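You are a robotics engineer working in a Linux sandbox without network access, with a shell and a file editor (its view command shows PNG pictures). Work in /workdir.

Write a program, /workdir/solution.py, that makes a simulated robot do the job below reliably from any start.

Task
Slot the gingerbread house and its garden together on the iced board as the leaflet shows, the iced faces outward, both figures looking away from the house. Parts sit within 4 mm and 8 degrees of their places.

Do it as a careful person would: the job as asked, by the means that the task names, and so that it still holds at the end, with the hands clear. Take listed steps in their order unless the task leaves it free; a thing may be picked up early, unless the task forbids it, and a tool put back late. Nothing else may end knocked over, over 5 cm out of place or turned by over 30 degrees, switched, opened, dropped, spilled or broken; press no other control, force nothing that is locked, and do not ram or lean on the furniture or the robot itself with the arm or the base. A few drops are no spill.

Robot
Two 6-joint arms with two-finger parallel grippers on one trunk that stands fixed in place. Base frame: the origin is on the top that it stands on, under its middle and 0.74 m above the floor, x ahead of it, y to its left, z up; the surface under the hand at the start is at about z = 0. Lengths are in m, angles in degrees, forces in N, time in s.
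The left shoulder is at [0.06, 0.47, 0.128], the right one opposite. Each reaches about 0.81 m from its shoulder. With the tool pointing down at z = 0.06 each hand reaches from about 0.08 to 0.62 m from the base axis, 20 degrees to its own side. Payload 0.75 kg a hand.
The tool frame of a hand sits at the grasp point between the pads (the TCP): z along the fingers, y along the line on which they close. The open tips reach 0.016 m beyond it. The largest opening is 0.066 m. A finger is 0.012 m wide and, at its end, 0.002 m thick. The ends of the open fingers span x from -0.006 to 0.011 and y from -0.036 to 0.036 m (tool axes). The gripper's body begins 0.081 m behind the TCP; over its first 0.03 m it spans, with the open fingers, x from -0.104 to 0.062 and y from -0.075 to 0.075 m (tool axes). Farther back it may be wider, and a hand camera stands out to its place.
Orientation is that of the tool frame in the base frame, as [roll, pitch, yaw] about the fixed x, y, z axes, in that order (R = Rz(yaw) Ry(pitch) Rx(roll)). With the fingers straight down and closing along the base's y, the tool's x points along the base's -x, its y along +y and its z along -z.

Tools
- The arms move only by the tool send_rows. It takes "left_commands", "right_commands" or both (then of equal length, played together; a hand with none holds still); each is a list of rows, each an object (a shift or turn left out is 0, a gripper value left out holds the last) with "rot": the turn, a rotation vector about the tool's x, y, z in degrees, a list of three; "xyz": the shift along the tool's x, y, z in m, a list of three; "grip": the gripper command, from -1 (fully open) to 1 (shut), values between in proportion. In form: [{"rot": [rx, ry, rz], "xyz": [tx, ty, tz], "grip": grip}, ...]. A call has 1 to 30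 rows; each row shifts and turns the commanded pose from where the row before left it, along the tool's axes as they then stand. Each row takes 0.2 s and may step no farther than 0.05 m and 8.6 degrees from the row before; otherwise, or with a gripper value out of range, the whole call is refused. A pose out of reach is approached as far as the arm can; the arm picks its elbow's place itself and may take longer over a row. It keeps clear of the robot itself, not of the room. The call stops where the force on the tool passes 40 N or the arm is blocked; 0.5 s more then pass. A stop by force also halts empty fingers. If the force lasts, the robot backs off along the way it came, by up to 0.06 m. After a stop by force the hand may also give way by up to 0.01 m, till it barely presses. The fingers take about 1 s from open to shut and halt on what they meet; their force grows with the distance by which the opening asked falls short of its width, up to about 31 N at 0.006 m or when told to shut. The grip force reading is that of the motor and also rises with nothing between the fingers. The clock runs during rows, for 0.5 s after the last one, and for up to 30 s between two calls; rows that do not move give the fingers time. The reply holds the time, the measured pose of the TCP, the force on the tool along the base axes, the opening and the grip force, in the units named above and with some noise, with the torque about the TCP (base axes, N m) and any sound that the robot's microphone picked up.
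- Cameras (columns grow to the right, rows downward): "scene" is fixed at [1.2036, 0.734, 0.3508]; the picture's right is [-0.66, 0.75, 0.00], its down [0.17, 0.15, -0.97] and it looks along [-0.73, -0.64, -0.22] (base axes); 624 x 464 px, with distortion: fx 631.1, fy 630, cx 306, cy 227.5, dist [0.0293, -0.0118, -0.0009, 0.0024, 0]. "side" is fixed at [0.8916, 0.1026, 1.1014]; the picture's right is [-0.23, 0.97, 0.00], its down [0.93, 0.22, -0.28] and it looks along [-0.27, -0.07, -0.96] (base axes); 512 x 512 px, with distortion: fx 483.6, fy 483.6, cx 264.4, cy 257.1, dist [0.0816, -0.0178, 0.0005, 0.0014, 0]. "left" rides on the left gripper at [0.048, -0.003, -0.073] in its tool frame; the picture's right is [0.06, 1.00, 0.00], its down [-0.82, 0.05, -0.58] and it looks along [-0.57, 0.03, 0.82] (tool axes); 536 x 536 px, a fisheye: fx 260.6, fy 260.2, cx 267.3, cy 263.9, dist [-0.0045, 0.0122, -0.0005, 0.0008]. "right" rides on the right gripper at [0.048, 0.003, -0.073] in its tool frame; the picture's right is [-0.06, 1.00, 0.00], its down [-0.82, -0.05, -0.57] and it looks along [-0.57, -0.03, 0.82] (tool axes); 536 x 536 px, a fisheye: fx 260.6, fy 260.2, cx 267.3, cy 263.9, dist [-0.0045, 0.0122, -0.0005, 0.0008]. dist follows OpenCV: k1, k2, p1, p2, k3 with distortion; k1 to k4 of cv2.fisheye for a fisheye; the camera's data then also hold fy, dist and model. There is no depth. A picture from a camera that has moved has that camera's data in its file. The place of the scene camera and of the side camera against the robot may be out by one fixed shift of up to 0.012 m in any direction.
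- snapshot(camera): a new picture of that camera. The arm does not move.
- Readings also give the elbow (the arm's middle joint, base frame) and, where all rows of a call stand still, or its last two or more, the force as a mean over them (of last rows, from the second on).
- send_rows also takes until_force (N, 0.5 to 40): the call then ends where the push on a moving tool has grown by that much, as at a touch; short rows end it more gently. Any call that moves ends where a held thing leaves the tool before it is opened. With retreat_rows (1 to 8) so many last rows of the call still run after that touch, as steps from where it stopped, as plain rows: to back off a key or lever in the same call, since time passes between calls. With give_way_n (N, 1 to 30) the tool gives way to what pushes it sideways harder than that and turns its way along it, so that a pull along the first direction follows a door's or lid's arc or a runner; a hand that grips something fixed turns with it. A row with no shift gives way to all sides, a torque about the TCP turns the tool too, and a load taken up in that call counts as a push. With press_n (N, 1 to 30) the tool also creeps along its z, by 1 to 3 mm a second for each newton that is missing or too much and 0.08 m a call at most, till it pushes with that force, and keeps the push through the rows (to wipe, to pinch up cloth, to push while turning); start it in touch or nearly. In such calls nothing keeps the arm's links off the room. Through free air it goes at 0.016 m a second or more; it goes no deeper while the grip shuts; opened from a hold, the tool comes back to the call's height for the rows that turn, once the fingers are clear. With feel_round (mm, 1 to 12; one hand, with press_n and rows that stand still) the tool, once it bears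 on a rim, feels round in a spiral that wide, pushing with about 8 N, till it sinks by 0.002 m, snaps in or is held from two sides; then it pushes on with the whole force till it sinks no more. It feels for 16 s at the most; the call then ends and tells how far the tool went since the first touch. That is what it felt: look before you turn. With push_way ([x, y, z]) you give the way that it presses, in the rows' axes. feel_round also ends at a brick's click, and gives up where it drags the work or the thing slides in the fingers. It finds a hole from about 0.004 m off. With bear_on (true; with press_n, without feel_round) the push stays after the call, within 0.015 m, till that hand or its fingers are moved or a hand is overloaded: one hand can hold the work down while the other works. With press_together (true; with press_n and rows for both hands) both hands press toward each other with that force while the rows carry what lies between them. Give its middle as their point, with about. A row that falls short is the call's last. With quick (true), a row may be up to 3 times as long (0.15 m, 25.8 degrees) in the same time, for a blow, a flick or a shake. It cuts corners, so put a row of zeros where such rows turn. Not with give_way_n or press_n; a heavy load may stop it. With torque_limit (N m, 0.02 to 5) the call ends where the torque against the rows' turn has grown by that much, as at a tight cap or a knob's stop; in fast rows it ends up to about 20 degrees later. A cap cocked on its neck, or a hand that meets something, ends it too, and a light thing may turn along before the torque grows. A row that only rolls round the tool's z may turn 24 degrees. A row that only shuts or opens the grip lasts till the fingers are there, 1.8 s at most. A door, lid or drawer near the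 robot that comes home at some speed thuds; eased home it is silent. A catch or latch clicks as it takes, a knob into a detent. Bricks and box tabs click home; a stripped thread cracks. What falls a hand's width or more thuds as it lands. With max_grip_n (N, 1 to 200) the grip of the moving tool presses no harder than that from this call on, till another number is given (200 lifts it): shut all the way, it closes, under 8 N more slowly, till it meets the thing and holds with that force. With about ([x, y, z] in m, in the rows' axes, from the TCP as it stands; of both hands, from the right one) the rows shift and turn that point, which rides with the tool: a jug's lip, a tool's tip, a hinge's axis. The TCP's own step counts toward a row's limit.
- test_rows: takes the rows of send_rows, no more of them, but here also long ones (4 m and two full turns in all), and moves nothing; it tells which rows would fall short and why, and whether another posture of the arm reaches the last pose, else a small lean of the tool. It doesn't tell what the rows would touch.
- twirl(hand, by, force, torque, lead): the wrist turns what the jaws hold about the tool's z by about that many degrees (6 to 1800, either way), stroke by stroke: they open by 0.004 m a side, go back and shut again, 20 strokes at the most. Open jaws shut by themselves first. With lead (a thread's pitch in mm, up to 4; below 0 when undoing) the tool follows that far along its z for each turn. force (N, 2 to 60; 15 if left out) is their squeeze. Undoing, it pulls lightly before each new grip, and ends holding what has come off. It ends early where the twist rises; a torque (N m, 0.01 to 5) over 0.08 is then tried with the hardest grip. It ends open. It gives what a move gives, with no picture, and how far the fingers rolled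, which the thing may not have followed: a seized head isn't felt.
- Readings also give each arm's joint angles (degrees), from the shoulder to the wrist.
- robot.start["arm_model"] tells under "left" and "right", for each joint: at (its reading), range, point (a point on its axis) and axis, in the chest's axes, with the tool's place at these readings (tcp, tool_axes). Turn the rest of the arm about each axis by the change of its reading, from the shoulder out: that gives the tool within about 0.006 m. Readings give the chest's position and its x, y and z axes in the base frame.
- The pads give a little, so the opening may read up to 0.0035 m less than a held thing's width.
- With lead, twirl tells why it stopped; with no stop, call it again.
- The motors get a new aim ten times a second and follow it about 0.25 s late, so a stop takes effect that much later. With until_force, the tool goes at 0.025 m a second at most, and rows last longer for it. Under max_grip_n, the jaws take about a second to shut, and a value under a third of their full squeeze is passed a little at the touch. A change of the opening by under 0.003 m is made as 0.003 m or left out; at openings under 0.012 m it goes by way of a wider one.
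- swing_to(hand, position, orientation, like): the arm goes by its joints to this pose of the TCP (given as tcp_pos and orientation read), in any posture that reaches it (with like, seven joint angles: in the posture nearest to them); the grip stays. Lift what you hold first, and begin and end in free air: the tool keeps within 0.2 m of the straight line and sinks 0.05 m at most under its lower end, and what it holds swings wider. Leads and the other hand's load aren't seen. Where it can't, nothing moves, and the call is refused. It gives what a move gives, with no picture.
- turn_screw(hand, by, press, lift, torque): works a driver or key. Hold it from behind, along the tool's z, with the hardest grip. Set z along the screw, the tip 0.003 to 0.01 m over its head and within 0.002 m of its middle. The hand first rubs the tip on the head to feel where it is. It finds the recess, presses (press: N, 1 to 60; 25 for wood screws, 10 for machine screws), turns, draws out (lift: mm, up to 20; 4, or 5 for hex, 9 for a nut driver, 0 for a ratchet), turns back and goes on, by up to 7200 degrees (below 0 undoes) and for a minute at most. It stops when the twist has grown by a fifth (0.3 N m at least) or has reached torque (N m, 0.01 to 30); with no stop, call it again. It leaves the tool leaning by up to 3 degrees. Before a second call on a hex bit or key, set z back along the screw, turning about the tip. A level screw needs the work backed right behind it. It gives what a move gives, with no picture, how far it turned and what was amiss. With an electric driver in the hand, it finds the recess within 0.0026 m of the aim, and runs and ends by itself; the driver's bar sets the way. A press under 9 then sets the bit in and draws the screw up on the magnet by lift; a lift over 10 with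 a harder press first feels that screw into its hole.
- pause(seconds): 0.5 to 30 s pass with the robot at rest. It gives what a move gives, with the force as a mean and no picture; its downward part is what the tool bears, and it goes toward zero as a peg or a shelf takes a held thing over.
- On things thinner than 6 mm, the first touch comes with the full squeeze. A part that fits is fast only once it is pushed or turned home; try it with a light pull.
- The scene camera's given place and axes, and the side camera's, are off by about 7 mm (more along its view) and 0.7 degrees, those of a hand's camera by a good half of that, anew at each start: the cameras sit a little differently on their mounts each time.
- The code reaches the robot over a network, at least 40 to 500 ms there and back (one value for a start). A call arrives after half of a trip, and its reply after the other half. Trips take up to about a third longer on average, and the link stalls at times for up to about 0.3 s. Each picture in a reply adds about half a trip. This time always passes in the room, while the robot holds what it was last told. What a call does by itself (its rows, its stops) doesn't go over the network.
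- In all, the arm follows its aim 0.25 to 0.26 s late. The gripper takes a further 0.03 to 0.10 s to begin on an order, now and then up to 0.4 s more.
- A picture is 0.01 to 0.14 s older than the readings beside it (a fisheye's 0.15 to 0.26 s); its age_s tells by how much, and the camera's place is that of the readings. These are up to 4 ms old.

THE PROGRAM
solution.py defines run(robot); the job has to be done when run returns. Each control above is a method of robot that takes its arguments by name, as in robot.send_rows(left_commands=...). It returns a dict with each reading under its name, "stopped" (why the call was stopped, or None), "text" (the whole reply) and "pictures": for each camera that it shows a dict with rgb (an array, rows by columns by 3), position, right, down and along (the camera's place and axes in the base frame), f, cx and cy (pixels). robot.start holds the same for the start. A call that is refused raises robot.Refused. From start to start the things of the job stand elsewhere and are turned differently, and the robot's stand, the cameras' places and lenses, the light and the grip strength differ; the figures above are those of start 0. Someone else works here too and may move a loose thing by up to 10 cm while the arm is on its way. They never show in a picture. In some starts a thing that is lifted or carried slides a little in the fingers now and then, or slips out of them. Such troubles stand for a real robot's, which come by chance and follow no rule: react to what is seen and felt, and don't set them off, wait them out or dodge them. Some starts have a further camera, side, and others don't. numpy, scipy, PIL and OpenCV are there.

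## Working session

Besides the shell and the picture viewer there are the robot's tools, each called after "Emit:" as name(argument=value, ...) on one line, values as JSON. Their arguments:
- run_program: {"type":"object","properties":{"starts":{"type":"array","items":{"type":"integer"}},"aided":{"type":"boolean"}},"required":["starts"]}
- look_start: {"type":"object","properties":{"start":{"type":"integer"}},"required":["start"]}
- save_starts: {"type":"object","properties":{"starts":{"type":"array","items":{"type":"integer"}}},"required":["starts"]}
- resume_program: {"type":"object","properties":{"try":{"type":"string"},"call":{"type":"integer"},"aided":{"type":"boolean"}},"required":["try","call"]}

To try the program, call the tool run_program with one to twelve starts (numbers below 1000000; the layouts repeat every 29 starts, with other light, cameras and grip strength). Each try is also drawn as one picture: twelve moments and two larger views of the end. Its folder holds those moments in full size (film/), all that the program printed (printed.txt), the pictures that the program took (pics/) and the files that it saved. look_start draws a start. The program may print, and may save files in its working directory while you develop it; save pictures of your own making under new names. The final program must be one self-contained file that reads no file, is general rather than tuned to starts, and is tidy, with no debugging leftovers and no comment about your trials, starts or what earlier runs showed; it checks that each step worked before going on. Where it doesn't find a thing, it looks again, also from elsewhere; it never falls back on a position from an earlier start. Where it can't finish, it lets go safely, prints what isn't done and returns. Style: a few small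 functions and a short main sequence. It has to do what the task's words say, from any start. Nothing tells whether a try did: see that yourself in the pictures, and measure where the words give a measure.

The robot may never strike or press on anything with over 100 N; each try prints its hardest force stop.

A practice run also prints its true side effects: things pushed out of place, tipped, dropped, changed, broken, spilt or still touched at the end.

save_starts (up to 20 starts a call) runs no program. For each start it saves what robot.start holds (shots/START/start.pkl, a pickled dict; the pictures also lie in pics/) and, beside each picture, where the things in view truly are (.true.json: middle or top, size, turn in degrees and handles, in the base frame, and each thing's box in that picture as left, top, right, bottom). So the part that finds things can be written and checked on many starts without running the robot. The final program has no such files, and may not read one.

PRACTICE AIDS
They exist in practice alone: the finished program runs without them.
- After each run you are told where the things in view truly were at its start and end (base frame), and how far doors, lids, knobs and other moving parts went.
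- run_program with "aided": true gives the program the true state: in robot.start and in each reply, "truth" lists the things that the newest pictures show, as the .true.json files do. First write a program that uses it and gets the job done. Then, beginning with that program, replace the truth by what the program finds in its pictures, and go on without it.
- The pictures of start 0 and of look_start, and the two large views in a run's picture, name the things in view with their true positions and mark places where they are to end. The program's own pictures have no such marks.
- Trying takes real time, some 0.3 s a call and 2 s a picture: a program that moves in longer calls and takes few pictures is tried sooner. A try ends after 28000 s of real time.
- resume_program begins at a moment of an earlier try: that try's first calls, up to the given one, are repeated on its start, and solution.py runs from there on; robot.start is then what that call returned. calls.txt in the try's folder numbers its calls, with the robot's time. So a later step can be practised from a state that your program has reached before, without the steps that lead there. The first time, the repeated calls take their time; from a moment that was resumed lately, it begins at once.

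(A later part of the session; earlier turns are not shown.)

```bash
cd /workdir && cat src/p8*.py
```

```text
# ---------------------------------------------------------------- handling

# Where a part is tried again after it missed its opening, in mm beside the place where that is seen.
SCATTER = np.array([(0, 0), (0, 0), (0, 1), (0, -1), (1.5, 0), (-1.5, 0), (0, 2), (0, -2), (2.5, 1), (-2.5, -1)])


class Handler(Bench):
    """Takes parts, fits them, and shifts the board and the racks."""

    def widest(self, arm, tool, width, ignore):
        """The widest opening that leaves the fingers room at a pose."""
        openings = np.minimum(width + np.array([24, 19, 14, 10, 7, 5]) * MM, 0.066)
        q = np.array([arm.posture(tool), arm.posture(tool @ blend(np.eye(4), BACK, 0.5))])
        gaps = [self.room.space(*arm.spheres(q, opening), ignore).min() for opening in openings]
        return openings[np.argmax(np.minimum(np.array(gaps) + 1 * MM, (openings - width) / 2) + 0.05 * openings)]

    def spread(self, arm, opening):
        """Opens the fingers where they have room."""
        if self.room.space(*arm.spheres(arm.state()[0], max(opening, arm.opening))).min() < 10 * MM:
            self.retire(arm)
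        arm.set_opening(opening)

    def grip(self, arm, thing, grasp, width):
        """Closes the fingers on a thing after a last look at it."""
        before, opening = thing.pose(), arm.opening
        self.go(arm, arm.posture(before @ grasp @ BACK))
        self.confirm([self.head(thing)], arm)
        if np.dot(gap(before @ grasp, thing.pose() @ grasp), (1, 0.03)) > 8 * MM:
            raise Trouble(f"the {thing.kind} has moved")
        tool = thing.pose() @ grasp
        arm.settle(tool @ BACK, tolerance=1.5 * MM)
        arm.glide(tool @ blend(np.eye(4), BACK, 0.25))
        arm.settle(tool @ blend(np.eye(4), BACK, 0.25))
        arm.settle(tool, tolerance=0.7 * MM)
        for force in (0.7, 1.5):
            if width > 10 * MM and (inverse(tool) @ arm.pose())[2, 3] < -1.5 * MM:
                arm.step(tool, np.zeros(3), force * tool[:3, 2])
        arm.squeeze(12 if thing.kind == "lollipop" else 32 if width < 10 * MM or thing in self.bases else 20)
        if not max(width - 4.5 * MM, EMPTY) < arm.opening < width + 2 * MM:
            self.release(arm, opening)
            raise Missing(thing)

    def release(self, arm, opening, share=1.):
        arm.relax()
        arm.set_opening(opening)
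        arm.glide(arm.pose() @ blend(np.eye(4), BACK, share))

    def take(self, plan):
        """Grips a part and lifts it, along its joint if it sticks in that."""
        arm, part, before = plan.arm, plan.part, plan.part.pose()
        tool = before @ plan.roll @ plan.grasp
        self.retire(arm.partner)
        self.spread(arm, self.widest(arm, tool, plan.width, (part,)))
        self.watch(arm, part, near=arm.posture(tool @ BACK))
        if not self.confirm([part], arm) and not any(self.confirm([part], arm) for _ in self.views(arm, part, 2)):
            raise Missing(part)
        if np.dot(gap(before, part.pose()), (1, 0.03)) > 8 * MM:
            raise Trouble(f"the {part.kind} has moved")
        self.grip(arm, part, plan.roll @ plan.grasp, plan.width)
        part.local, plan.roll = part.local @ plan.roll, np.eye(4)
        self.attach(plan)
        lift = EZ * 24 * MM
        if gap(part.pose(), plan.place())[0] < 0.04:
            lift = plan.axis() * max(plan.joint.top + 16 * MM - plan.offset()[0], 10 * MM)
        arm.glide(shift(lift) @ arm.pose())

    def attach(self, plan):
        """The closed fingers square the part up; where it lies between them is less sure."""
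        arm, part = plan.arm, plan.part
        slip = to_twist(inverse(arm.pose()) @ part.pose() @ plan.grasp) * (1, 0, 1, 0, 1, 0)
        part.put(arm, from_twist(slip) @ inverse(plan.grasp), np.zeros(6))
        part.apart = part.wobbly
        self.doubt_grasp(plan, 1)

    def doubt_grasp(self, plan, scale):
        doubt = sigmas(1.2, 0.25, 1.2, 0.3, 2.5, 0.3) if plan.width < 10 * MM else sigmas(1.2, 0.4, 1.2, 2, 4, 2)
        spread = adjoint(inverse(plan.part.local)) * doubt * scale
        self.belief.covariance[np.ix_(plan.part.block, plan.part.block)] += spread @ spread.T
        if plan.part.kind == "lollipop":
            self.belief.loosen(plan.part.block, sigmas(0, 0, 0, 5, 5, 0) * scale)

    def inspect(self, plan):
        """Both cameras see how the part lies in the fingers and where its base is; tells whether both showed."""
        if plan.arm.opening < EMPTY:
            raise Missing(plan.part)
        return self.confirm([plan.base or plan.part, plan.part], plan.arm.partner, plan.arm)

    def observe(self, plan, eyes, count=1):
        """Inspects the held part from new viewpoints of the other hand until it has shown so many times."""
        arm = plan.arm
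        postures = [arm.state()[0]] + [arm.posture(tool) for tool in (plan.hand(0), plan.hand(0) @ BACK)]
        for _ in range(count + 2):
            try:
                self.watch(arm.partner, plan.part, postures, avoid=eyes)
            except Barred:
                self.retire(arm.partner)
            eyes.append(arm.partner.camera()[:3, 3])
            count -= self.inspect(plan)
            if not count:
                return

    def bring(self, plan):
        """Holds the part over its place, with the other hand's camera on it; how a stick leans takes two views."""
        arm, hover = plan.arm, plan.hand(plan.joint.top + HOVER, plan.tip)
        self.go(arm, arm.posture(shift(EZ * 0.014 + unit((arm.shoulder - hover[:3, 3]) * (1, 1, 0)) * 0.005) @ hover))
        for part in self.carriers(plan):
            self.belief.loosen(part.block, sigmas(0.4, 0.4, 0, 0.7, 0.3, 0.5))
        self.observe(plan, [], 1 + (plan.joint is JOINTS["lollipop"]))

    def carriers(self, plan):
        """The fitted parts into which the part will lock, each with the spot on the board where it does."""
        if plan.base is not self.board or plan.part.wobbly:
            return {}
        spots = apply(plan.local, plan.joint.ends + plan.joint.own_axes[2] * plan.joint.top * 0.7)
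        return {part: spot for spot in spots for part in self.things
                if part.place is not None and part.distance(part.place, spot[None])[0] < 5 * MM}

    def leeway(self, plan):
        """How far these carriers stand aside of their own places, in mm."""
        moves = [apply(part.local @ inverse(part.place), spot) - spot for part, spot in self.carriers(plan).items()]
        return plan.joint.own_axes[:2] @ (np.mean(moves, 0) @ plan.local[:3, :3]) / MM if moves else np.zeros(2)

    def engage(self, plan, level, aside):
        """Lowers the part to where edges meet and tells whether it passes; a tipped foot is slid into its opening."""
        arm, tip, spot = plan.arm, plan.tip, apply(plan.part.local, plan.joint.foot)
        aside = aside + (0, np.sign(tip) * plan.joint.half / MM / 2)
        while plan.offset(tip)[0] > level + 15 * MM:
            height = plan.offset(tip)[0]
            arm.step(plan.hand(max(height - 12 * MM, level + 10 * MM), tip, aside), spot)
            if plan.offset(tip)[0] > height - 2 * MM:
                return False
        arm.settle(plan.hand(level + 4 * MM, tip, aside), spot)
        arm.step(plan.hand(level - 5 * MM, tip, aside), spot)
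        for force in (0.4, 0.8, 1.2) if tip else (0,):
            if plan.offset(tip)[0] < level - 3 * MM:
                break
            if plan.part.kind == "lollipop":
                arm.step(plan.hand(level - 6 * MM, tip, aside), spot)
            else:
                push = -np.sign(tip) * force * plan.place()[:3, 1]
                arm.step(arm.pose(), spot, push)
                arm.step(arm.pose(), spot, push - 3 * plan.axis())
        return plan.offset(tip)[0] < level - 3 * MM

    def press_home(self, plan):
        """Sets the engaged part upright and lowers it as long as it follows."""
        arm, spot = plan.arm, apply(plan.part.local, plan.joint.foot)
        height, aside = plan.offset(plan.tip)
        if plan.tip:
            arm.glide(plan.hand(height - 1 * MM, 0, aside), pace=4 * MM)
        for _ in range(9):
            height, aside = plan.offset()
            arm.step(plan.hand(max(height - 8 * MM, -4 * MM), 0, aside), spot)
            if not 1 * MM < plan.offset()[0] < height - 2.5 * MM:
                break

    def review(self, plan, bend=0.):
        """Looks again after a touch, which may have shifted the part in the fingers and its base, and may bend the hand."""
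        self.doubt_grasp(plan, 0.7)
        self.belief.loosen(plan.part.block, FREE_DOUBT * bend)
        if plan.base:
            self.belief.loosen(plan.base.block, FLAT_DOUBT * 2)
        self.inspect(plan)

    def fit(self, plan):
        """Takes the part through its joint until it is seen to sit; after a miss it is lifted a little and seen anew."""
        levels, jammed = plan.joint.levels, False
        for misses, scatter in enumerate(SCATTER):
            if all(self.engage(plan, level, scatter + plan.joint.middle + self.leeway(plan)) for level in levels):
                self.press_home(plan)
            plan.arm.relax()
            self.review(plan, 1.5)
            height, astray = plan.highest(), np.linalg.norm(plan.offset()[1]) > 9
            levels = plan.joint.levels[(plan.joint.levels < height + 4 * MM) | astray]
            if len(levels):
                if plan.width < 10 * MM:
                    self.attach(plan)
                plan.arm.glide(plan.hand(max(levels[0], height) + 10 * MM, plan.tip, plan.offset(plan.tip)[1]))
                self.review(plan)
                if plan.part.kind == "lollipop" or misses % 3 == 2:
                    self.observe(plan, [plan.arm.partner.camera()[:3, 3]])
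            elif height < 4 * MM or jammed:
                return
            jammed = not len(levels)
        raise Trouble(f"the {plan.part.kind} does not go into its place")

    def let_go(self, plan):
        """Releases the part and sees where it comes to rest."""
        arm, part = plan.arm, plan.part
        opening = self.widest(arm, arm.pose(), plan.width, (part,))
        part.put(None, plan.joint.pose(plan.place(), 0, 0, plan.offset()[1]) if plan.highest() < 6 * MM else part.pose(), FREE_DOUBT)
        self.lodge(part)
        self.release(arm, opening)
        if plan.base:
            self.belief.loosen(plan.base.block, FLAT_DOUBT * 2)
        if not self.confirm([part], arm.partner, arm):
            raise Missing(part)

    def carry_out(self, plan):
        if plan.part.parent is not plan.arm:
            self.take(plan)
        self.bring(plan)
        self.fit(plan)
        self.let_go(plan)

    def drag(self, arm, thing, grasp, states):
        """Draws a pinched thing through states and sees how far it has twisted in the fingers."""
        hold = inverse(thing.pose()) @ arm.pose()
        hold[2] = grasp[2]
        hold = aimed(hold[:3, 3], hold[:3, 2], hold[:3, 1] * (1, 1, 0))
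        arm.glide(*[flat_pose(thing, state) @ hold for state in states], pace=8 * MM)
        thing.put(None, flat_pose(thing, flat_state(arm.pose() @ inverse(hold))), sigmas(2, 2, 0.3, 0.05, 0.05, 0.3))
        swing = adjoint(shift(hold[:3, 3]))[:, 5] * 5 * DEG
        self.belief.covariance[np.ix_(thing.block, thing.block)] += np.outer(swing, swing)
        self.lies_flat(arm, thing)

    def lies_flat(self, arm, thing):
        """Looks at a dragged thing with a hand that may be bent by its load."""
        self.belief.loosen(arm.block[18:], 3 * arm.SLACK)
        self.belief.loosen(thing.block, FLAT_DOUBT * 2)
        return thing in self.look(arm)[1] or sum(each.edges_seen for each in self.sight.family(thing)) < 40

    def unhook(self, arm, thing, grasp, width):
        """Squares the finger to its slot, where it would stay wedged if twisted, and lifts it out."""
        for _ in range(3):
            for _ in range(3):
                if gap(thing.pose() @ grasp, arm.pose())[1] > 3 * DEG:
                    arm.glide(thing.pose() @ grasp)
                    self.lies_flat(arm, thing)
            low = arm.pose()
            self.release(arm, width + 4.5 * MM, 0.5)
            if self.lies_flat(arm, thing):
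                arm.glide(low @ BACK)
                return
            arm.glide(low)
            self.lies_flat(arm, thing)
        self.release(arm, width + 2 * MM)
        raise Missing(thing)

    def stroke(self, thing, path):
        """Pinches the board or a rack and draws it along a path as far as that grip reaches."""
        arm, grasp, width, count = plan_stroke(self.room, [arm for arm in self.arms if not self.load(arm)], thing, path)
        self.retire(arm.partner)
        self.spread(arm, width + 4.5 * MM)
        self.grip(arm, thing, grasp, width)
        try:
            for states in np.split(path[1:count], range(2, count - 2, 4)):
                self.drag(arm, thing, grasp, states)
            lag = path[count - 1] - flat_state(thing.pose())
            lag[2] = wrap(lag[2] / SWING) * SWING
            self.drag(arm, thing, grasp, [path[count - 1] + np.clip(lag, -10 * MM, 10 * MM)])
        finally:
            self.unhook(arm, thing, grasp, width)


# ---------------------------------------------------------------- the job

GOOD, FAIR, POOR = 1.8, 2.9, 4.5

# The yaw of the board that suits each kind of part and those that follow it.
WISHED_YAWS = {"wall": 180, "door": 180, "door gable": 180, "window gable": 180, "roof": 165, "chimney": 150,
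               "lower tree": 135, "upper tree": 135, "lollipop": 195, "snowman": 210, "man": 210, "fence": 210}

# Parts that carry no others, so that they can be set right at the end.
TOPMOST = ("chimney", "upper tree", "lollipop", "snowman", "man", "fence")


def misfit(part, place):
    """How far a part lies from a place, as a share of what is allowed; a lollipop may lean in its hole."""
    middle, pose = part.bounds()[0], part.pose()
    if part.kind == "lollipop":
        return np.linalg.norm((pose[:3, 3] - place[:3, 3]) / MM / (8.5, 8.5, 4))
    move = (apply(pose, middle) - apply(place, middle)) / MM
    move[2] = max(move[2], move[2] / 2)
    angle = min(gap(place @ at(yaw=yaw), pose)[1] for yaw in JOINTS[part.kind].turns)
    return max(np.linalg.norm(move) / (2.4 if part.wobbly else 4), angle / DEG / 7)


class Builder(Handler):
    """Decides how each step of the leaflet is done, and checks the result."""

    def __init__(self, robot):
        super().__init__(robot)
        self.rack_home, self.flaws = None, []

    def best_plan(self, parts, joint, base, places):
        return min((plan_move(self.room, arm, part, joint, base, places) for part in parts
                    for arm in self.arms if self.load(arm) in (part, None) and part.parent is not arm.partner),
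                   key=lambda plan: plan.cost, default=Plan(np.inf))

    def direct_plan(self, parts, place):
        return self.best_plan(parts, JOINTS[parts[0].kind], self.board, [place])

    def best_state(self, parts, place):
        """The cost of placing a part, and the state of the board for which it is least; long turns cost extra."""
        now, side, best = self.board.local, np.sign(parts[0].pose()[1, 3]), (np.inf, None)
        options = [(0.4 * abs(wrap((yaw - WISHED_YAWS[parts[0].kind]) * DEG)) + 0.4 * abs(wrap(yaw * DEG - heading(now)))
                    + 0.3 * (y == 0), y, yaw) for yaw in range(0, 360, 15) for y in (0, 90 * side)]
        for extra, y, yaw in sorted(options)[:32]:
            if best[0] > GOOD + extra - 0.3:
                state = free_state(self.room, 400, y, yaw)
                self.board.local = flat_pose(self.board, state)
                best = min(best, (self.direct_plan(parts, place).cost + extra, state), key=lambda entry: entry[0])
        self.board.local = now
        return best

    def stopovers(self, part):
        """Free places where a part can be set down to be taken anew: its joint, the base and the pose on that."""
        if part.kind == "lollipop":
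            options = [(LAYING, None, at(x, y, 10, yaw, pitch=81)) for yaw in (180, 135, 225)
                       for y in (500, 430, 360, 290, 220) for x in (440, 370, 300, 250)]
        else:
            options = [(RACK_JOINTS[part.kind], self.racks[arm], local @ at(yaw=yaw)) for arm in self.arms
                       for local in RACK_SLOTS[arm.name].get(part.kind, ()) for yaw in (0, 180)]
        rows = part.spheres()
        return [(joint, base, local) for joint, base, local in options
                if self.room.space(apply(base.pose() @ local if base else local, rows[:, :3]),
                                   rows[:, 3], (part, base), table=False).min() > (4 if base else 22) * MM]

    def detour(self, parts, place):
        """The cost of going by way of a stopover, and the plan that leads there."""
        best = np.inf, None
        for part in parts:
            stands = part.parent, part.local
            for joint, base, local in self.stopovers(part):
                if best[0] > FAIR + 0.5:
                    plan = self.best_plan([part], joint, base, [local])
                    if plan.cost < best[0]:
                        part.parent, part.local = base, local
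                        onward = min(self.direct_plan([part], place).cost, self.best_state([part], place)[0])
                        best = min(best, (plan.cost + onward, plan), key=lambda entry: entry[0])
                        part.parent, part.local = stands
        return best

    def make_room(self, parts):
        """Draws the left rack a little way from its spot, if that makes one of the parts much easier to take."""
        rack = self.racks[self.left]
        now, rim = rack.local, apply(rack.shape[0].frame, rack.shape[0].edges[::4, 0])
        self.rack_home = flat_state(now) if self.rack_home is None else self.rack_home
        states = [flat_state(now)] + [self.rack_home + apply(at(yaw=way), EX * 0.037) for way in range(0, 360, 45)]
        costs = np.full(len(states), np.inf)
        for k, state in enumerate(states):
            rack.local = flat_pose(rack, state)
            if not k or self.room.space(apply(rack.local, rim), 0., self.sight.family(rack) + self.lollipops, False).min() > 4 * MM:
                costs[k] = min((self.best_plan([part], LAYING, None, [part.pose()]).cost
                                for part in parts if part.parent in (None, rack)), default=np.inf)
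        rack.local = now
        if costs.min() + 1.2 < costs[0]:
            with contextlib.suppress(Barred):
                self.stroke(rack, between(states[0], states[costs.argmin()], 0.012))
                return True
        return False

    def advance(self, parts, place):
        """Brings a part to its place; where that is awkward, something is shifted first or the part is taken anew."""
        plan = self.direct_plan(parts, place)
        if plan.cost > (POOR if parts[0].parent is self.board else GOOD):
            cost, state = self.best_state(parts, place)
            if min(cost, plan.cost) > FAIR:
                if self.make_room(parts):
                    return
                around, stopover = self.detour(parts, place)
                if around + 1 < min(cost, plan.cost):
                    return self.carry_out(stopover)
            for _ in range(8 if cost < plan.cost - 0.3 else 0):
                self.stroke(self.board, board_path(self.room, flat_state(self.board.pose()), state))
                plan = self.direct_plan(parts, place)
                left_over = np.dot(gap(self.board.pose(), flat_pose(self.board, state)), (1, SWING))
                if left_over < (50 if plan.cost < cost + 0.3 else 15) * MM:
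                    break
        if np.isinf(plan.cost):
            raise Trouble(f"no way to bring the {parts[0].kind} to its place")
        self.carry_out(plan)

    def loose_parts(self, kind, place):
        """The parts that could go to a place: only the one in a hand or at that place, if there is one."""
        parts = [part for part in self.things if part.kind == kind and part.place is None]
        known = [part for part in parts if part.local is not NOWHERE]
        if not known:
            raise Missing(parts[0])
        return [part for part in known if part.parent in self.arms
                or gap(part.pose(), self.board.pose() @ place)[0] < 0.04] or known

    def accept(self, kind, place):
        """Counts a part as fitted if it was seen to sit in its place."""
        for part in self.loose_parts(kind, place):
            if part.parent is self.board and misfit(part, self.board.pose() @ place) <= 1:
                part.place = min((place @ at(yaw=yaw) for yaw in JOINTS[kind].turns), key=lambda pose: gap(pose, part.local)[1])
                part.put(self.board, part.local if part.wobbly else blend(part.place, part.local, 0.5), SEATED)
                part.apart = part.wobbly
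                return True
        return False

    def fill(self, kind, place):
        """Works on a step of the leaflet and tells whether it is done."""
        for thing in (*self.bases, self.leaflet):
            if thing.misses > 3:
                self.find(thing)
        if self.accept(kind, place):
            return True
        for part in self.loose_parts(kind, place):
            if kind == "lollipop" and part.parent not in (self.board, *self.arms):
                self.study(part)
        self.advance(self.loose_parts(kind, place), place)
        return self.accept(kind, place)

    def undone(self):
        return [(kind, place) for kind, place in STEPS if not any(
            part.kind == kind and part.place is not None and gap(part.place, place)[0] < 1 * MM for part in self.things)]

    def search(self, thing):
        """Finds a thing anew; of a part that is nowhere to be seen, the old pose is given up."""
        if not self.find(thing) and thing not in (*self.bases, self.leaflet) and thing.parent not in self.arms:
            thing.put(None, NOWHERE, FREE_DOUBT)

    def measure(self, parts):
        """Matches each of the fitted parts by itself, from several sides; gives those that were seen."""
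        seen, eyes = set(), []
        for target in (self.board, max(parts, key=lambda part: part.local[2, 3])):
            for arm in self.arms:
                with contextlib.suppress(Barred):
                    self.watch(arm, target, avoid=eyes)
                    seen |= self.look(arm)[1]
                    eyes.append(arm.camera()[:3, 3])
        for part in parts:
            for arm in self.arms:
                if part not in seen or misfit(part, self.board.pose() @ part.place) > 1:
                    seen = seen.union(*[self.look(arm)[1] for _ in self.views(arm, part, 1)])
        return seen

    def audit(self):
        """Checks the whole work; parts that are out of place count as loose again or, if they carry others, as flaws."""
        parts, self.flaws = [part for part in self.things if part.place is not None], []
        for part in parts:
            self.belief.loosen(part.block, FREE_DOUBT * (3 if part.wobbly else 1.5))
            part.apart, part.misses = True, 0
        seen = self.measure(parts)
        for part in parts:
            absent, part.apart = part not in seen and part.misses > 0, part.wobbly
            if absent or misfit(part, self.board.pose() @ part.place) > 1:
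                if part.kind not in TOPMOST:
                    self.flaws.append(part.kind)
                    continue
                self.lodge(part)
                if absent:
                    self.search(part)
        return True

    def recover(self, trouble):
        """Frees the hands and searches for whatever was lost or missed."""
        wanted = [trouble.thing] if isinstance(trouble, Missing) else []
        self.left.wait()
        for arm in self.arms:
            part = self.load(arm)
            if part and arm.opening < EMPTY:
                part.put(None, shift(part.pose()[:3, 3] * (1, 1, 0)) @ fallen_postures(part)[0], FREE_DOUBT * 4)
                wanted = [part]
            self.back_off(arm)
        for thing in wanted:
            self.search(thing)

    def finish(self):
        """Sets down whatever is still held and takes the hands clear."""
        for part in filter(None, map(self.load, self.arms)):
            plan = min((self.best_plan([part], joint, base, [local]) for joint, base, local in self.stopovers(part)),
                       key=lambda plan: plan.cost, default=Plan(np.inf))
            if np.isfinite(plan.cost):
                self.carry_out(plan)
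            else:
                self.lower(part.parent)
        for arm in self.arms:
            self.retire(arm)
        return True

    def lower(self, arm):
        """Takes a hand straight down to whatever is under it and lets go there."""
        part, drops = self.load(arm), np.arange(0, 0.3, 0.002)
        q = joint_angles(arm.shoulder, np.array([shift(-EZ * drop) @ arm.pose() for drop in drops]))
        free = within_limits(q) & (self.room.clearance(arm, np.nan_to_num(q))[:, 0] > 3 * MM)
        arm.glide(shift(-EZ * drops[max(np.argmin(free) - 1, 0)]) @ arm.pose())
        self.lodge(part)
        self.release(arm, min(arm.opening + 12 * MM, 0.066))
```

```bash
cd /workdir && cat src/p5*.py
```

```text
# ---------------------------------------------------------------- planning

def strain(q):
    """Grows as joint angles near their limits or the elbow straightens; infinite beyond the limits."""
    margins = np.minimum((q - LOW) / (np.array([5, 6, 26, 20, 15, 15]) * DEG), (HIGH - q) / (12 * DEG))
    return np.where(within_limits(q), np.sum(np.clip(1 - margins, 0, 1) ** 2, -1), np.inf)


def crowding(gaps):
    return np.where(gaps > 1.2 * MM, 1.5 * np.clip(1 - gaps / (7 * MM), 0, 1) ** 2, np.inf)


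def between(a, b, step):
    return np.linspace(a, b, int(np.abs(b - a).max() / step) + 2)


# Planes that bound the arms' space: the table top, which may be grazed, and the room's furniture all round.
BOUNDS = np.array([(0, 0, -1, 0.003), (0, 0, 1, 0.7), (-1, 0, 0, 0.14), (1, 0, 0, 0.86), (-0.25, 1, 0, 0.57), (-0.25, -1, 0, 0.57)])
OUTERMOST = [0, 1, 10, 11, 38, 39, 42, 43, 56, 57, 60, 61, 86, 91, 92, 97, 98, 99]


class Room:
    """Finds ways and viewpoints that keep an arm, with what it carries, clear of everything else."""

    def __init__(self, sight):
        self.sight, self.things = sight, sight.things

    def balls(self, arm, q, opening):
        centres, radii = arm.spheres(q, opening)
        for load in self.things:
            if load.parent is arm:
                tool, rows = chain(arm.shoulder, q)[0] @ load.local, load.spheres()
                centres = np.concatenate([centres, rows[:, :3] @ np.swapaxes(tool[..., :3, :3], -1, -2)
                                          + tool[..., None, :3, 3]], -2)
                radii = np.r_[radii, rows[:, 3]]
        return centres, radii

    def space(self, centres, radii, ignore=(), table=True):
        """The distance of each ball from the things, true up to 6 cm, and from the bounds of the space over the table."""
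        radii = np.broadcast_to(radii, centres.shape[:-1])
        gaps = (BOUNDS[:, 3] - centres @ BOUNDS[:, :3].T).min(-1) - radii if table else np.full(radii.shape, 0.06)
        for thing in self.things:
            if thing not in ignore and not isinstance(thing.parent, ArmModel):
                pose, (middle, radius) = thing.pose(), thing.bounds()
                near = np.sum((centres - apply(pose, middle)) ** 2, -1) < (radii + radius + np.clip(gaps, 0, 0.06)) ** 2
                if near.any():
                    gaps[near] = np.minimum(gaps[near], thing.distance(pose, centres[near]) - radii[near])
        return gaps

    def apart(self, centres, radii, arm, postures):
        """The distance of sets of balls from an arm in any of its postures, less a margin."""
        theirs, sizes = self.balls(arm, postures, arm.opening)
        ours, few = (radii > 5 * MM) | (np.arange(len(radii)) % 5 == 0), (sizes > 5 * MM) | (np.arange(len(sizes)) % 5 == 0)
        gaps = cdist(centres[:, ours].reshape(-1, 3), theirs[:, few].reshape(-1, 3)) - np.tile(sizes[few], len(postures))
        return (gaps.min(1).reshape(len(centres), -1) - radii[ours]).min(1) - 15 * MM

    def clearance(self, arm, q):
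        """For each posture, the distances from the things and from the other arm."""
        centres, radii = self.balls(arm, q, arm.opening)
        return np.c_[self.space(centres, radii).min(1), self.apart(centres, radii, arm.partner, arm.partner.state()[0][None])]

    def raised(self, arm, q, scattered=0):
        """A posture, the same with the hand higher and nearer to the shoulder, and some scattered around it."""
        tool = chain(arm.shoulder, q)[0]
        inward = unit((arm.shoulder - tool[:3, 3]) * (1, 1, 0))
        moves = [EZ * up + inward * back for up in (0.03, 0.07, 0.13) for back in (0, 0.03, 0.08)]
        moves += [-tool[:3, 2] * back for back in (0.03, 0.06, 0.1)]
        postures = joint_angles(arm.shoulder, np.array([shift(move) @ tool for move in moves]))
        postures = np.vstack([postures, q + RNG.normal((0, -0.15, 0, 0, 0, 0), (0.12, 0.12, 0.2, 0.25, 0.25, 0.25), (scattered, 6))])
        return [q, *postures[within_limits(postures)]]

    def route(self, arm, start, goal):
        """Postures from start to goal with as wide a berth as can be had; only near its ends may a way be tight."""
        ends = np.array([start, goal])
        tight, places = self.clearance(arm, ends), chain(arm.shoulder, ends)[0][:, :3, 3]
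        if tight[1, 1] < min(5 * MM, tight[0, 1]) or tight[:, 0].min() < -4 * MM:
            raise Barred(f"the {arm.name} arm's way is barred")
        legs = {}

        def is_free(a, b, berth):
            key = a.tobytes() + b.tobytes()
            if key not in legs:
                q = between(a, b, 1.2 * DEG)
                legs[key] = self.clearance(arm, q), np.linalg.norm(chain(arm.shoulder, q)[0][:, None, :3, 3] - places, axis=-1)
            gaps, away = legs[key]
            return (gaps >= np.minimum((tight - 1.5 * MM + 12 * berth * away[..., None]).min(1), berth)).all()

        middles = [[]] + [[q] for q in self.raised(arm, (start + goal) / 2)[1::3] + [arm.rest]]
        for berth, scattered in ((30 * MM, 0), (18 * MM, 0), (12 * MM, 40), (6 * MM, 80), (3 * MM, 120)):
            if is_free(start, goal, berth):
                return [start, goal]
            firsts = [q for q in self.raised(arm, start, scattered) if is_free(start, q, berth)]
            lasts = [q for q in self.raised(arm, goal, scattered) if is_free(q, goal, berth)]
            routes = [[start, first, *middle, last, goal] for first in firsts for last in lasts for middle in middles]
            routes.sort(key=lambda route: np.linalg.norm(np.diff(route, axis=0) * (1, 1.3, 1, 0.4, 0.5, 0.3), axis=1).sum())
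            for route in routes[:300] + [route for route in routes[300:] if route[2] is arm.rest][:50]:
                if all(is_free(a, b, berth) for a, b in zip(route[1:], route[2:-1])):
                    return route
        raise Barred(f"no free way for the {arm.name} arm")

    def rough_costs(self, arm, tools, opening, ignore):
        """A quick lower bound of site_costs, from the joints and a few balls of the hand."""
        costs = 3 * strain(joint_angles(arm.shoulder, tools)).max(-1)
        k = np.isfinite(costs)
        hand = (HAND_SPHERES[:, :3] + np.outer(JAW_SIDES * opening / 2, EY))[OUTERMOST]
        centres = hand @ np.swapaxes(tools[k][:, 0, :3, :3], -1, -2) + tools[k][:, :1, :3, 3]
        costs[k] += crowding(self.space(centres, HAND_SPHERES[OUTERMOST, 3], ignore).min(1))
        return costs

    def site_costs(self, arm, tools, opening, ignore):
        """How hard it is to put the hand at all poses of a set, for sets of shape (sets, poses, 4, 4)."""
        q = joint_angles(arm.shoulder, tools)
        centres, radii = arm.spheres(np.nan_to_num(q), opening)
        gaps = self.space(centres, radii, ignore) - np.where(radii > 16 * MM, 4 * MM, 0)
        return 3 * strain(q).max(1) + crowding(gaps.min((1, 2)))

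    def viewpoint(self, arm, points, facing, poses, others, near, avoid=()):
        """The posture from which an arm's camera best sees some points, clear of the other arm's postures."""
        focus, count, other = points.mean(0), 5000, arm.partner
        azimuth, elevation = RNG.uniform(0, 2 * np.pi, count), RNG.uniform(15, 80, count) * DEG
        toward = -np.c_[np.cos(azimuth) * np.cos(elevation), np.sin(azimuth) * np.cos(elevation), np.sin(elevation)]
        distance = RNG.uniform(0.14, 0.3, count)
        across = unit(np.cross(toward, RNG.normal(size=(count, 3))))
        cameras = np.tile(np.eye(4), (count, 1, 1))
        cameras[:, :3] = np.stack([across, np.cross(toward, across), toward, focus - toward * distance[:, None]], -1)
        q = joint_angles(arm.shoulder, cameras @ at(roll=-20) @ inverse(arm.mount))
        merit = (0.25 + np.abs(toward @ facing)) / distance ** 0.7 / (1 + strain(q))
        merit /= 1 + 0.4 * np.nan_to_num(np.abs(q - near)).max(1)
        for earlier in avoid:
            merit *= np.clip(np.linalg.norm(cameras[:, :3, 3] - earlier, axis=1) / 0.12, 0.1, 1)
        order, best = np.argsort(-merit)[:np.count_nonzero(merit)], (0, None)
        for k in np.array_split(order, len(order) // 80 + 1) if len(order) else ():
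            if merit[k[0]] < best[0]:
                break
            centres, radii = self.balls(arm, q[k], arm.opening)
            free = (self.apart(centres, radii, other, others) > 15 * MM) & (self.space(centres, radii).min(1) > 22 * MM)
            for i in k[free]:
                if merit[i] > best[0]:
                    eye = cameras[i, :3, 3]
                    balls = [arm.spheres(q[i], arm.opening), other.spheres(others[0], other.opening)]
                    ranges = self.sight.cast(eye, unit(points - eye), poses, balls)[0]
                    shown = np.mean(ranges > np.linalg.norm(points - eye, axis=1) - 8 * MM)
                    best = max(best, (merit[i] * shown ** 2, q[i]), key=lambda entry: entry[0])
        if best[1] is None:
            raise Barred(f"no viewpoint for the {arm.name} arm")
        return best[1]


# ---------------------------------------------------------------- grasps

PAD = np.array([(x, 0, 16 - depth) for depth in range(1, 30, 2) for x in range(-14, 20, 2)
                if -2 - 0.384 * depth < x < 8.5 + 0.33 * depth]) * MM


class Grasps:
    """Poses of the tool in a thing's frame that all close on one width, each with what speaks against it."""

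    def __init__(self, poses, costs, width):
        self.poses, self.costs, self.width = np.array(poses), np.array(costs), width

    def clear_of(self, part):
        """Those in which the fingers meet the part only where they are meant to."""
        hand = HAND_SPHERES[:, :3] + np.outer(JAW_SIDES * (self.width / 2 + 1.5 * MM), EY)
        centres = hand @ np.swapaxes(self.poses[:, :3, :3], 1, 2) + self.poses[:, None, :3, 3]
        k = (part.distance(np.eye(4), centres) - HAND_SPHERES[:, 3]).min(1) > 1 * MM
        return Grasps(self.poses[k], self.costs[k], self.width)


def face_grasps(slab, leverage):
    """Grips on the two faces of a slab, from above and from either side."""
    spots = np.stack(np.meshgrid(*[np.arange(c - e - 9 * MM, c + e + 9 * MM, 3 * MM) if axis != 1 else [0]
                                   for axis, (c, e) in enumerate(zip(slab.centre, slab.extent))]), -1).reshape(-1, 3)
    poses, costs = [], []
    for lean in np.arange(-75, 76, 7.5) * DEG:
        for side in (-1, 1):
            tool = aimed(np.zeros(3), np.array([np.sin(lean), 0, -np.cos(lean)]), side * EY)
            pads = spots[:, None] + apply(tool, PAD)
            inside = slab.lookup(slab.colours, pads[..., ::2]) > 0
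            area = 4 * inside.sum(1)
            middle = np.sum(pads[..., 0] * inside, 1) / np.maximum(inside.sum(1), 1)
            too_deep = slab.lookup(slab.colours, (spots + apply(tool, np.array([3, 0, -17]) * MM))[:, ::2]) > 0
            for k in np.flatnonzero((area >= 100) & (inside[:, :10].mean(1) > 0.6) & ~too_deep):
                poses.append(slab.frame @ shift(spots[k]) @ tool)
                hidden = area[k] * MM ** 2 / (np.count_nonzero(slab.colours) * slab.cell ** 2)
                costs.append(3 * max(0, 1 - area[k] / 380) ** 2 + 3 * max(0, hidden - 0.25) + leverage * abs(middle[k])
                             + 0.5 * lean ** 2)
    return Grasps(poses, costs, 2 * slab.half)


def pinches(frames, width, depths, cost, leans=np.arange(-82.5, 83, 7.5)):
    """Grips on two opposite points that lie along a frame's y, at any angle about that line."""
    choices = [(frame, lean, side, depth) for frame in frames for lean in leans for side in (0, 180) for depth in depths]
    poses = [frame @ at(pitch=lean) @ at(yaw=side, roll=180) @ at(x=-3, z=depth - 16) for frame, lean, side, depth in choices]
    return Grasps(poses, [cost + 0.4 * np.arccos(-pose[2, 2]) ** 2 + 0.1 * (max(depths) - depth)
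                          for pose, (*_, depth) in zip(poses, choices)], width * MM)


# Height and width of a pinch on a part's rim, how deep the fingers go, and what speaks against it.
RIMS = {"door": (26, 24, (7, 12), 5), "snowman": (13, 30, (6, 8), 6), "man": (29.5, 36, (8, 13), 5),
        "lower tree": (41.3, 30, (8,), 5), "upper tree": (41.3, 30, (8,), 5)}


@functools.cache
def grasps_of(part):
    kind = part.kind
    if kind == "chimney":
        return [face_grasps(Slab([box(-half, half, 12, 33)], BISCUIT, width, frame=at(yaw=yaw)), 40)
                for half, width, yaw in ((15, 24, 0), (12, 30, 90))]
    if kind == "lollipop":
        return [pinches([at(roll=roll) for roll in (0, 20, 35, 47, 57)], 20, (3, 6, 11), 0, range(-140, 141, 10)).clear_of(part),
                pinches([at(z=-down, pitch=-90) for down in (24, 32)], 4, (3,), 1.2, range(-60, 31, 10)).clear_of(part)]
    faces = [face_grasps(part.shape[0], 12 if kind == "roof" else 35)]
    return faces + [pinches([at(z=RIMS[kind][0], yaw=90)], *RIMS[kind][1:]).clear_of(part)] if kind in RIMS else faces


class Joint:
    """How a kind of part goes home.

    It comes along the last of its axes, or from above if it has none, and edges meet at the levels (mm over
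    its place). Its foot lies below its origin, has a half thickness and a half length, and is tipped to find
    the opening. Turns about its z axis that change nothing are listed. Where the part slides to one end of its
    play once it sits, the middle of that play lies aside of its place (mm).
    """

    def __init__(self, levels, tip=0., foot=(0, 0, 0), axes=np.eye(3), turns=(0,), middle=(0, 0)):
        self.levels, self.tip, self.own_axes, self.turns, self.middle = np.array(levels) * MM, tip, axes, turns, middle
        self.foot, self.half, self.top = -EZ * foot[0] * MM, foot[1] * MM, self.levels.max(initial=0)
        self.ends = self.foot + np.outer((-1, 1), EX) * foot[2] * MM

    def axes(self, place):
        return place[:3, :3] if self.own_axes is None else self.own_axes

    def pose(self, place, height, tip=0., aside=(0, 0)):
        """The part's pose at a height over its place, tipped about its foot's lower edge and moved aside (mm)."""
        edge = self.foot - EY * np.sign(tip) * self.half
        return place @ shift(np.r_[np.multiply(aside, MM), height] @ self.axes(place)) @ turn(EX * tip * DEG, edge)

    def offset(self, place, pose, tip):
        """The height of a pose over the place, and how far it lies aside (mm)."""
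        edge = self.foot - EY * np.sign(tip) * self.half
        move = self.axes(place) @ (apply(inverse(place) @ pose, edge) - edge)
        return move[2], move[:2] / MM


TAB, EITHER_WAY = dict(levels=[10], tip=11, foot=(10, 3, 8)), (0, 180)
JOINTS = {"wall": Joint([10], 11, (10, 3, 20)), "snowman": Joint(**TAB), "man": Joint(**TAB),
          "door": Joint(**TAB, turns=EITHER_WAY), "fence": Joint(**TAB, turns=EITHER_WAY),
          "door gable": Joint([56, 28], foot=(0, 0, 42)), "window gable": Joint([56, 28], foot=(0, 0, 42)),
          "lower tree": Joint(**TAB, turns=EITHER_WAY), "upper tree": Joint([54, 27], turns=EITHER_WAY),
          "roof": Joint([11], foot=(0, 0, 42), axes=np.array([EX, EZ, -EY]), middle=(0, 3)),
          "chimney": Joint([7], turns=EITHER_WAY), "lollipop": Joint([10.5], foot=(50, 0, 0), turns=range(0, 360, 20))}
RACK_JOINTS = JOINTS | {kind: Joint([12], 11, (depth, 3, 25))
                        for kind, depth in (("door gable", 0), ("window gable", 0), ("upper tree", 0), ("roof", 42))}
LAYING = Joint([], axes=None, turns=range(0, 360, 20))
BACK, HOVER = shift(-EZ * 0.035), 6 * MM


class Plan:
    """A way to take a part and set it down on a base.

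    It holds the grasp and its width, the part's turn at the start, its pose on the base and how it is tipped.
    """

    def __init__(self, cost, arm=None, part=None, joint=None, base=None, grasp=None, width=0., roll=None, local=None, tip=0.):
        self.cost, self.arm, self.part, self.joint, self.base = cost, arm, part, joint, base
        self.grasp, self.width, self.roll, self.local, self.tip = grasp, width, roll, local, tip

    def place(self):
        return self.base.pose() @ self.local if self.base else self.local

    def hand(self, *state):
        """The tool's pose that holds the part in a state of its joint."""
        return self.joint.pose(self.place(), *state) @ inverse(self.part.local)

    def offset(self, tip=0.):
        return self.joint.offset(self.place(), self.part.pose(), tip)

    def axis(self):
        return self.place()[:3, :3] @ self.joint.axes(self.place())[2]

    def highest(self):
        """How far the higher end of the part's foot lies over its place."""
        return ((apply(self.part.pose(), self.joint.ends) - apply(self.place(), self.joint.ends)) @ self.axis()).max()


def plan_move(room, arm, part, joint, base, places):
    """The cheapest plan that takes a part to one of the places on the base."""
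    pose, best, held = part.pose(), Plan(np.inf), part.parent is arm
    rolls = [at(yaw=roll) for roll in (range(0, 360, 10) if part.kind == "lollipop" and not held else (0,))]
    ends = [(place @ at(yaw=yaw), tip) for place in places for yaw in joint.turns for tip in {joint.tip, -joint.tip}]
    for grasps in [Grasps([inverse(part.local)], [0], arm.opening)] if held else grasps_of(part):
        g, opening = grasps.poses, grasps.width + 7 * MM
        taking = np.array([[tool, tool @ BACK, shift(EZ * 0.02) @ tool] for tool in (pose @ roll @ g for roll in rolls)]).swapaxes(1, 2)
        costs = np.zeros((1, 1, 1)) if held else room.rough_costs(arm, taking, opening, (part,))[:, None] + grasps.costs
        useful = np.isfinite(costs).any((0, 1))
        if not useful.any():
            continue
        g, taking, extra = g[useful], taking[:, useful], grasps.costs[useful]
        setting = np.array([[place @ g, place @ g @ BACK, joint.pose(place, joint.top / 2, tip) @ g,
                             joint.pose(place, joint.top + HOVER, tip) @ g]
                            for place, tip in ((base.pose() @ local if base else local, tip) for local, tip in ends)]).swapaxes(1, 2)
        costs = costs[..., useful] + room.rough_costs(arm, setting, opening, (part,))
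        costs += RNG.uniform(0, 0.15, costs.shape)
        order = np.argsort(costs, None)[:min(3000, np.isfinite(costs).sum())]
        for batch in range(0, len(order), 100):
            i, j, k = np.unravel_index(order[batch:batch + 100], costs.shape)
            if costs[i[0], j[0], k[0]] > best.cost - 0.1:
                break
            exact = room.site_costs(arm, setting[j, k], opening, (part,)) + extra[k]
            if not held:
                exact += room.site_costs(arm, taking[i, k], opening, (part,))
            n = exact.argmin()
            if exact[n] < best.cost:
                best = Plan(exact[n], arm, part, joint, base, g[k[n]], grasps.width, rolls[i[n]], *ends[j[n]])
    return best


# ---------------------------------------------------------------- shifting the board or a rack

# A state holds x, y and the yaw times this length.
SWING = 0.14


def bridge(x, slot, edge, lean, cost):
    """A slot, the grips with one finger in it and the other outside an edge, and how far they may lean."""
    side = slot + 3.4 * np.sign(edge)
    return at(x, slot), pinches([at(x, (side + edge) / 2, -4)], abs(edge - side), (2,), cost), lean * DEG


BRIDGES = {"board": [bridge(side * x, *rest) for x, *rest in ((95, -90, -110, 46, 1.5), (108, 60, 110, 23, 0)) for side in (-1, 1)],
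           "left rack": [bridge(0, 100, 140, 23, 0)]}


def flat_pose(thing, state):
    return shift((state[0], state[1], 2 * thing.shape[0].half)) @ turn(EZ * state[2] / SWING)


def flat_state(pose):
    return np.array([pose[0, 3], pose[1, 3], heading(pose) * SWING])


def board_room(room, yaws):
    """Spots on the table, and how far the board stays from other things there as it turns through the yaws."""
    points = np.vstack([apply(thing.pose() @ slab.frame, slab.edges[::5, 0]) for thing in room.things
                        for slab in thing.shape if thing.parent is None and thing.kind != "board"])
    points = points[(np.abs(points[:, 2] - 0.01) < 0.015) & (np.abs(points[:, 1]) < 0.36)]
    spots = np.stack(np.meshgrid(np.arange(0.4, 0.56, 0.005), np.arange(-0.14, 0.14, 0.005)), -1).reshape(-1, 2)
    gaps = np.full(len(spots), np.inf)
    for yaw in yaws:
        beyond = np.abs((points[:, :2] - spots[:, None]) @ turn(EZ * yaw)[:2, :2]) - (0.128, 0.098)
        gaps = np.minimum(gaps, (np.linalg.norm(np.maximum(beyond, 0), axis=-1) + np.minimum(beyond.max(-1), 0)).min(1) - 12 * MM)
    return spots, gaps


def free_state(room, x, y, yaw):
    """The state of the board with this yaw that lies nearest to a wished spot and leaves some room."""
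    spots, gaps = board_room(room, [yaw * DEG])
    return np.r_[spots[np.argmax(np.minimum(gaps, 12 * MM) - 0.1 * np.linalg.norm(spots - (x * MM, y * MM), axis=1))], yaw * DEG * SWING]


def board_path(room, start, goal):
    """States that take the board to a goal by way of the spot where it has most room to turn."""
    goal = np.r_[goal[:2], start[2] + wrap((goal[2] - start[2]) / SWING) * SWING]
    spots, gaps = board_room(room, between(start[2], goal[2], 0.02) / SWING)
    detours = np.linalg.norm(spots - start[:2], axis=1) + np.linalg.norm(spots - goal[:2], axis=1)
    pivot = spots[np.argmax(np.minimum(gaps, 20 * MM) - 0.08 * detours)]
    corners = [start, np.r_[pivot, start[2]], np.r_[pivot, goal[2]], goal]
    return np.vstack([start] + [between(a, b, 0.015)[1:] for a, b in zip(corners, corners[1:]) if np.abs(b - a).max() > 4 * MM])


def plan_stroke(room, arms, thing, path):
    """The arm, grasp and width that take a thing farthest along a path, and the number of states they reach."""
    family, poses, best = room.sight.family(thing), np.array([flat_pose(thing, state) for state in path]), (0, None)
    for slot, grasps, lean in BRIDGES[thing.kind]:
        if all(part.distance(part.local, slot[None, :3, 3])[0] > 8 * MM for part in family[1:]):
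            for arm in arms:
                for g, cost in zip(grasps.poses, grasps.costs):
                    tools = np.stack([poses @ g, poses @ g @ BACK], 1)
                    if -g[2, 2] < np.cos(lean) or not within_limits(joint_angles(arm.shoulder, tools[0])).all():
                        continue
                    costs = np.maximum.accumulate(np.r_[room.site_costs(arm, tools[:1], grasps.width + 4 * MM, (thing,)),
                                                        room.site_costs(arm, tools[1:], grasps.width + 4 * MM, family)])
                    merits = np.arange(len(path)) + 3 * (np.arange(len(path)) == len(path) - 1) - 2 * (costs + cost) + 9
                    reached = merits[1:].argmax() + 1
                    best = max(best, (merits[reached], (arm, g, grasps.width, reached + 1)), key=lambda entry: entry[0])
    if best[1] is None:
        raise Barred(f"no grip on the {thing.kind}")
    return best[1]
```

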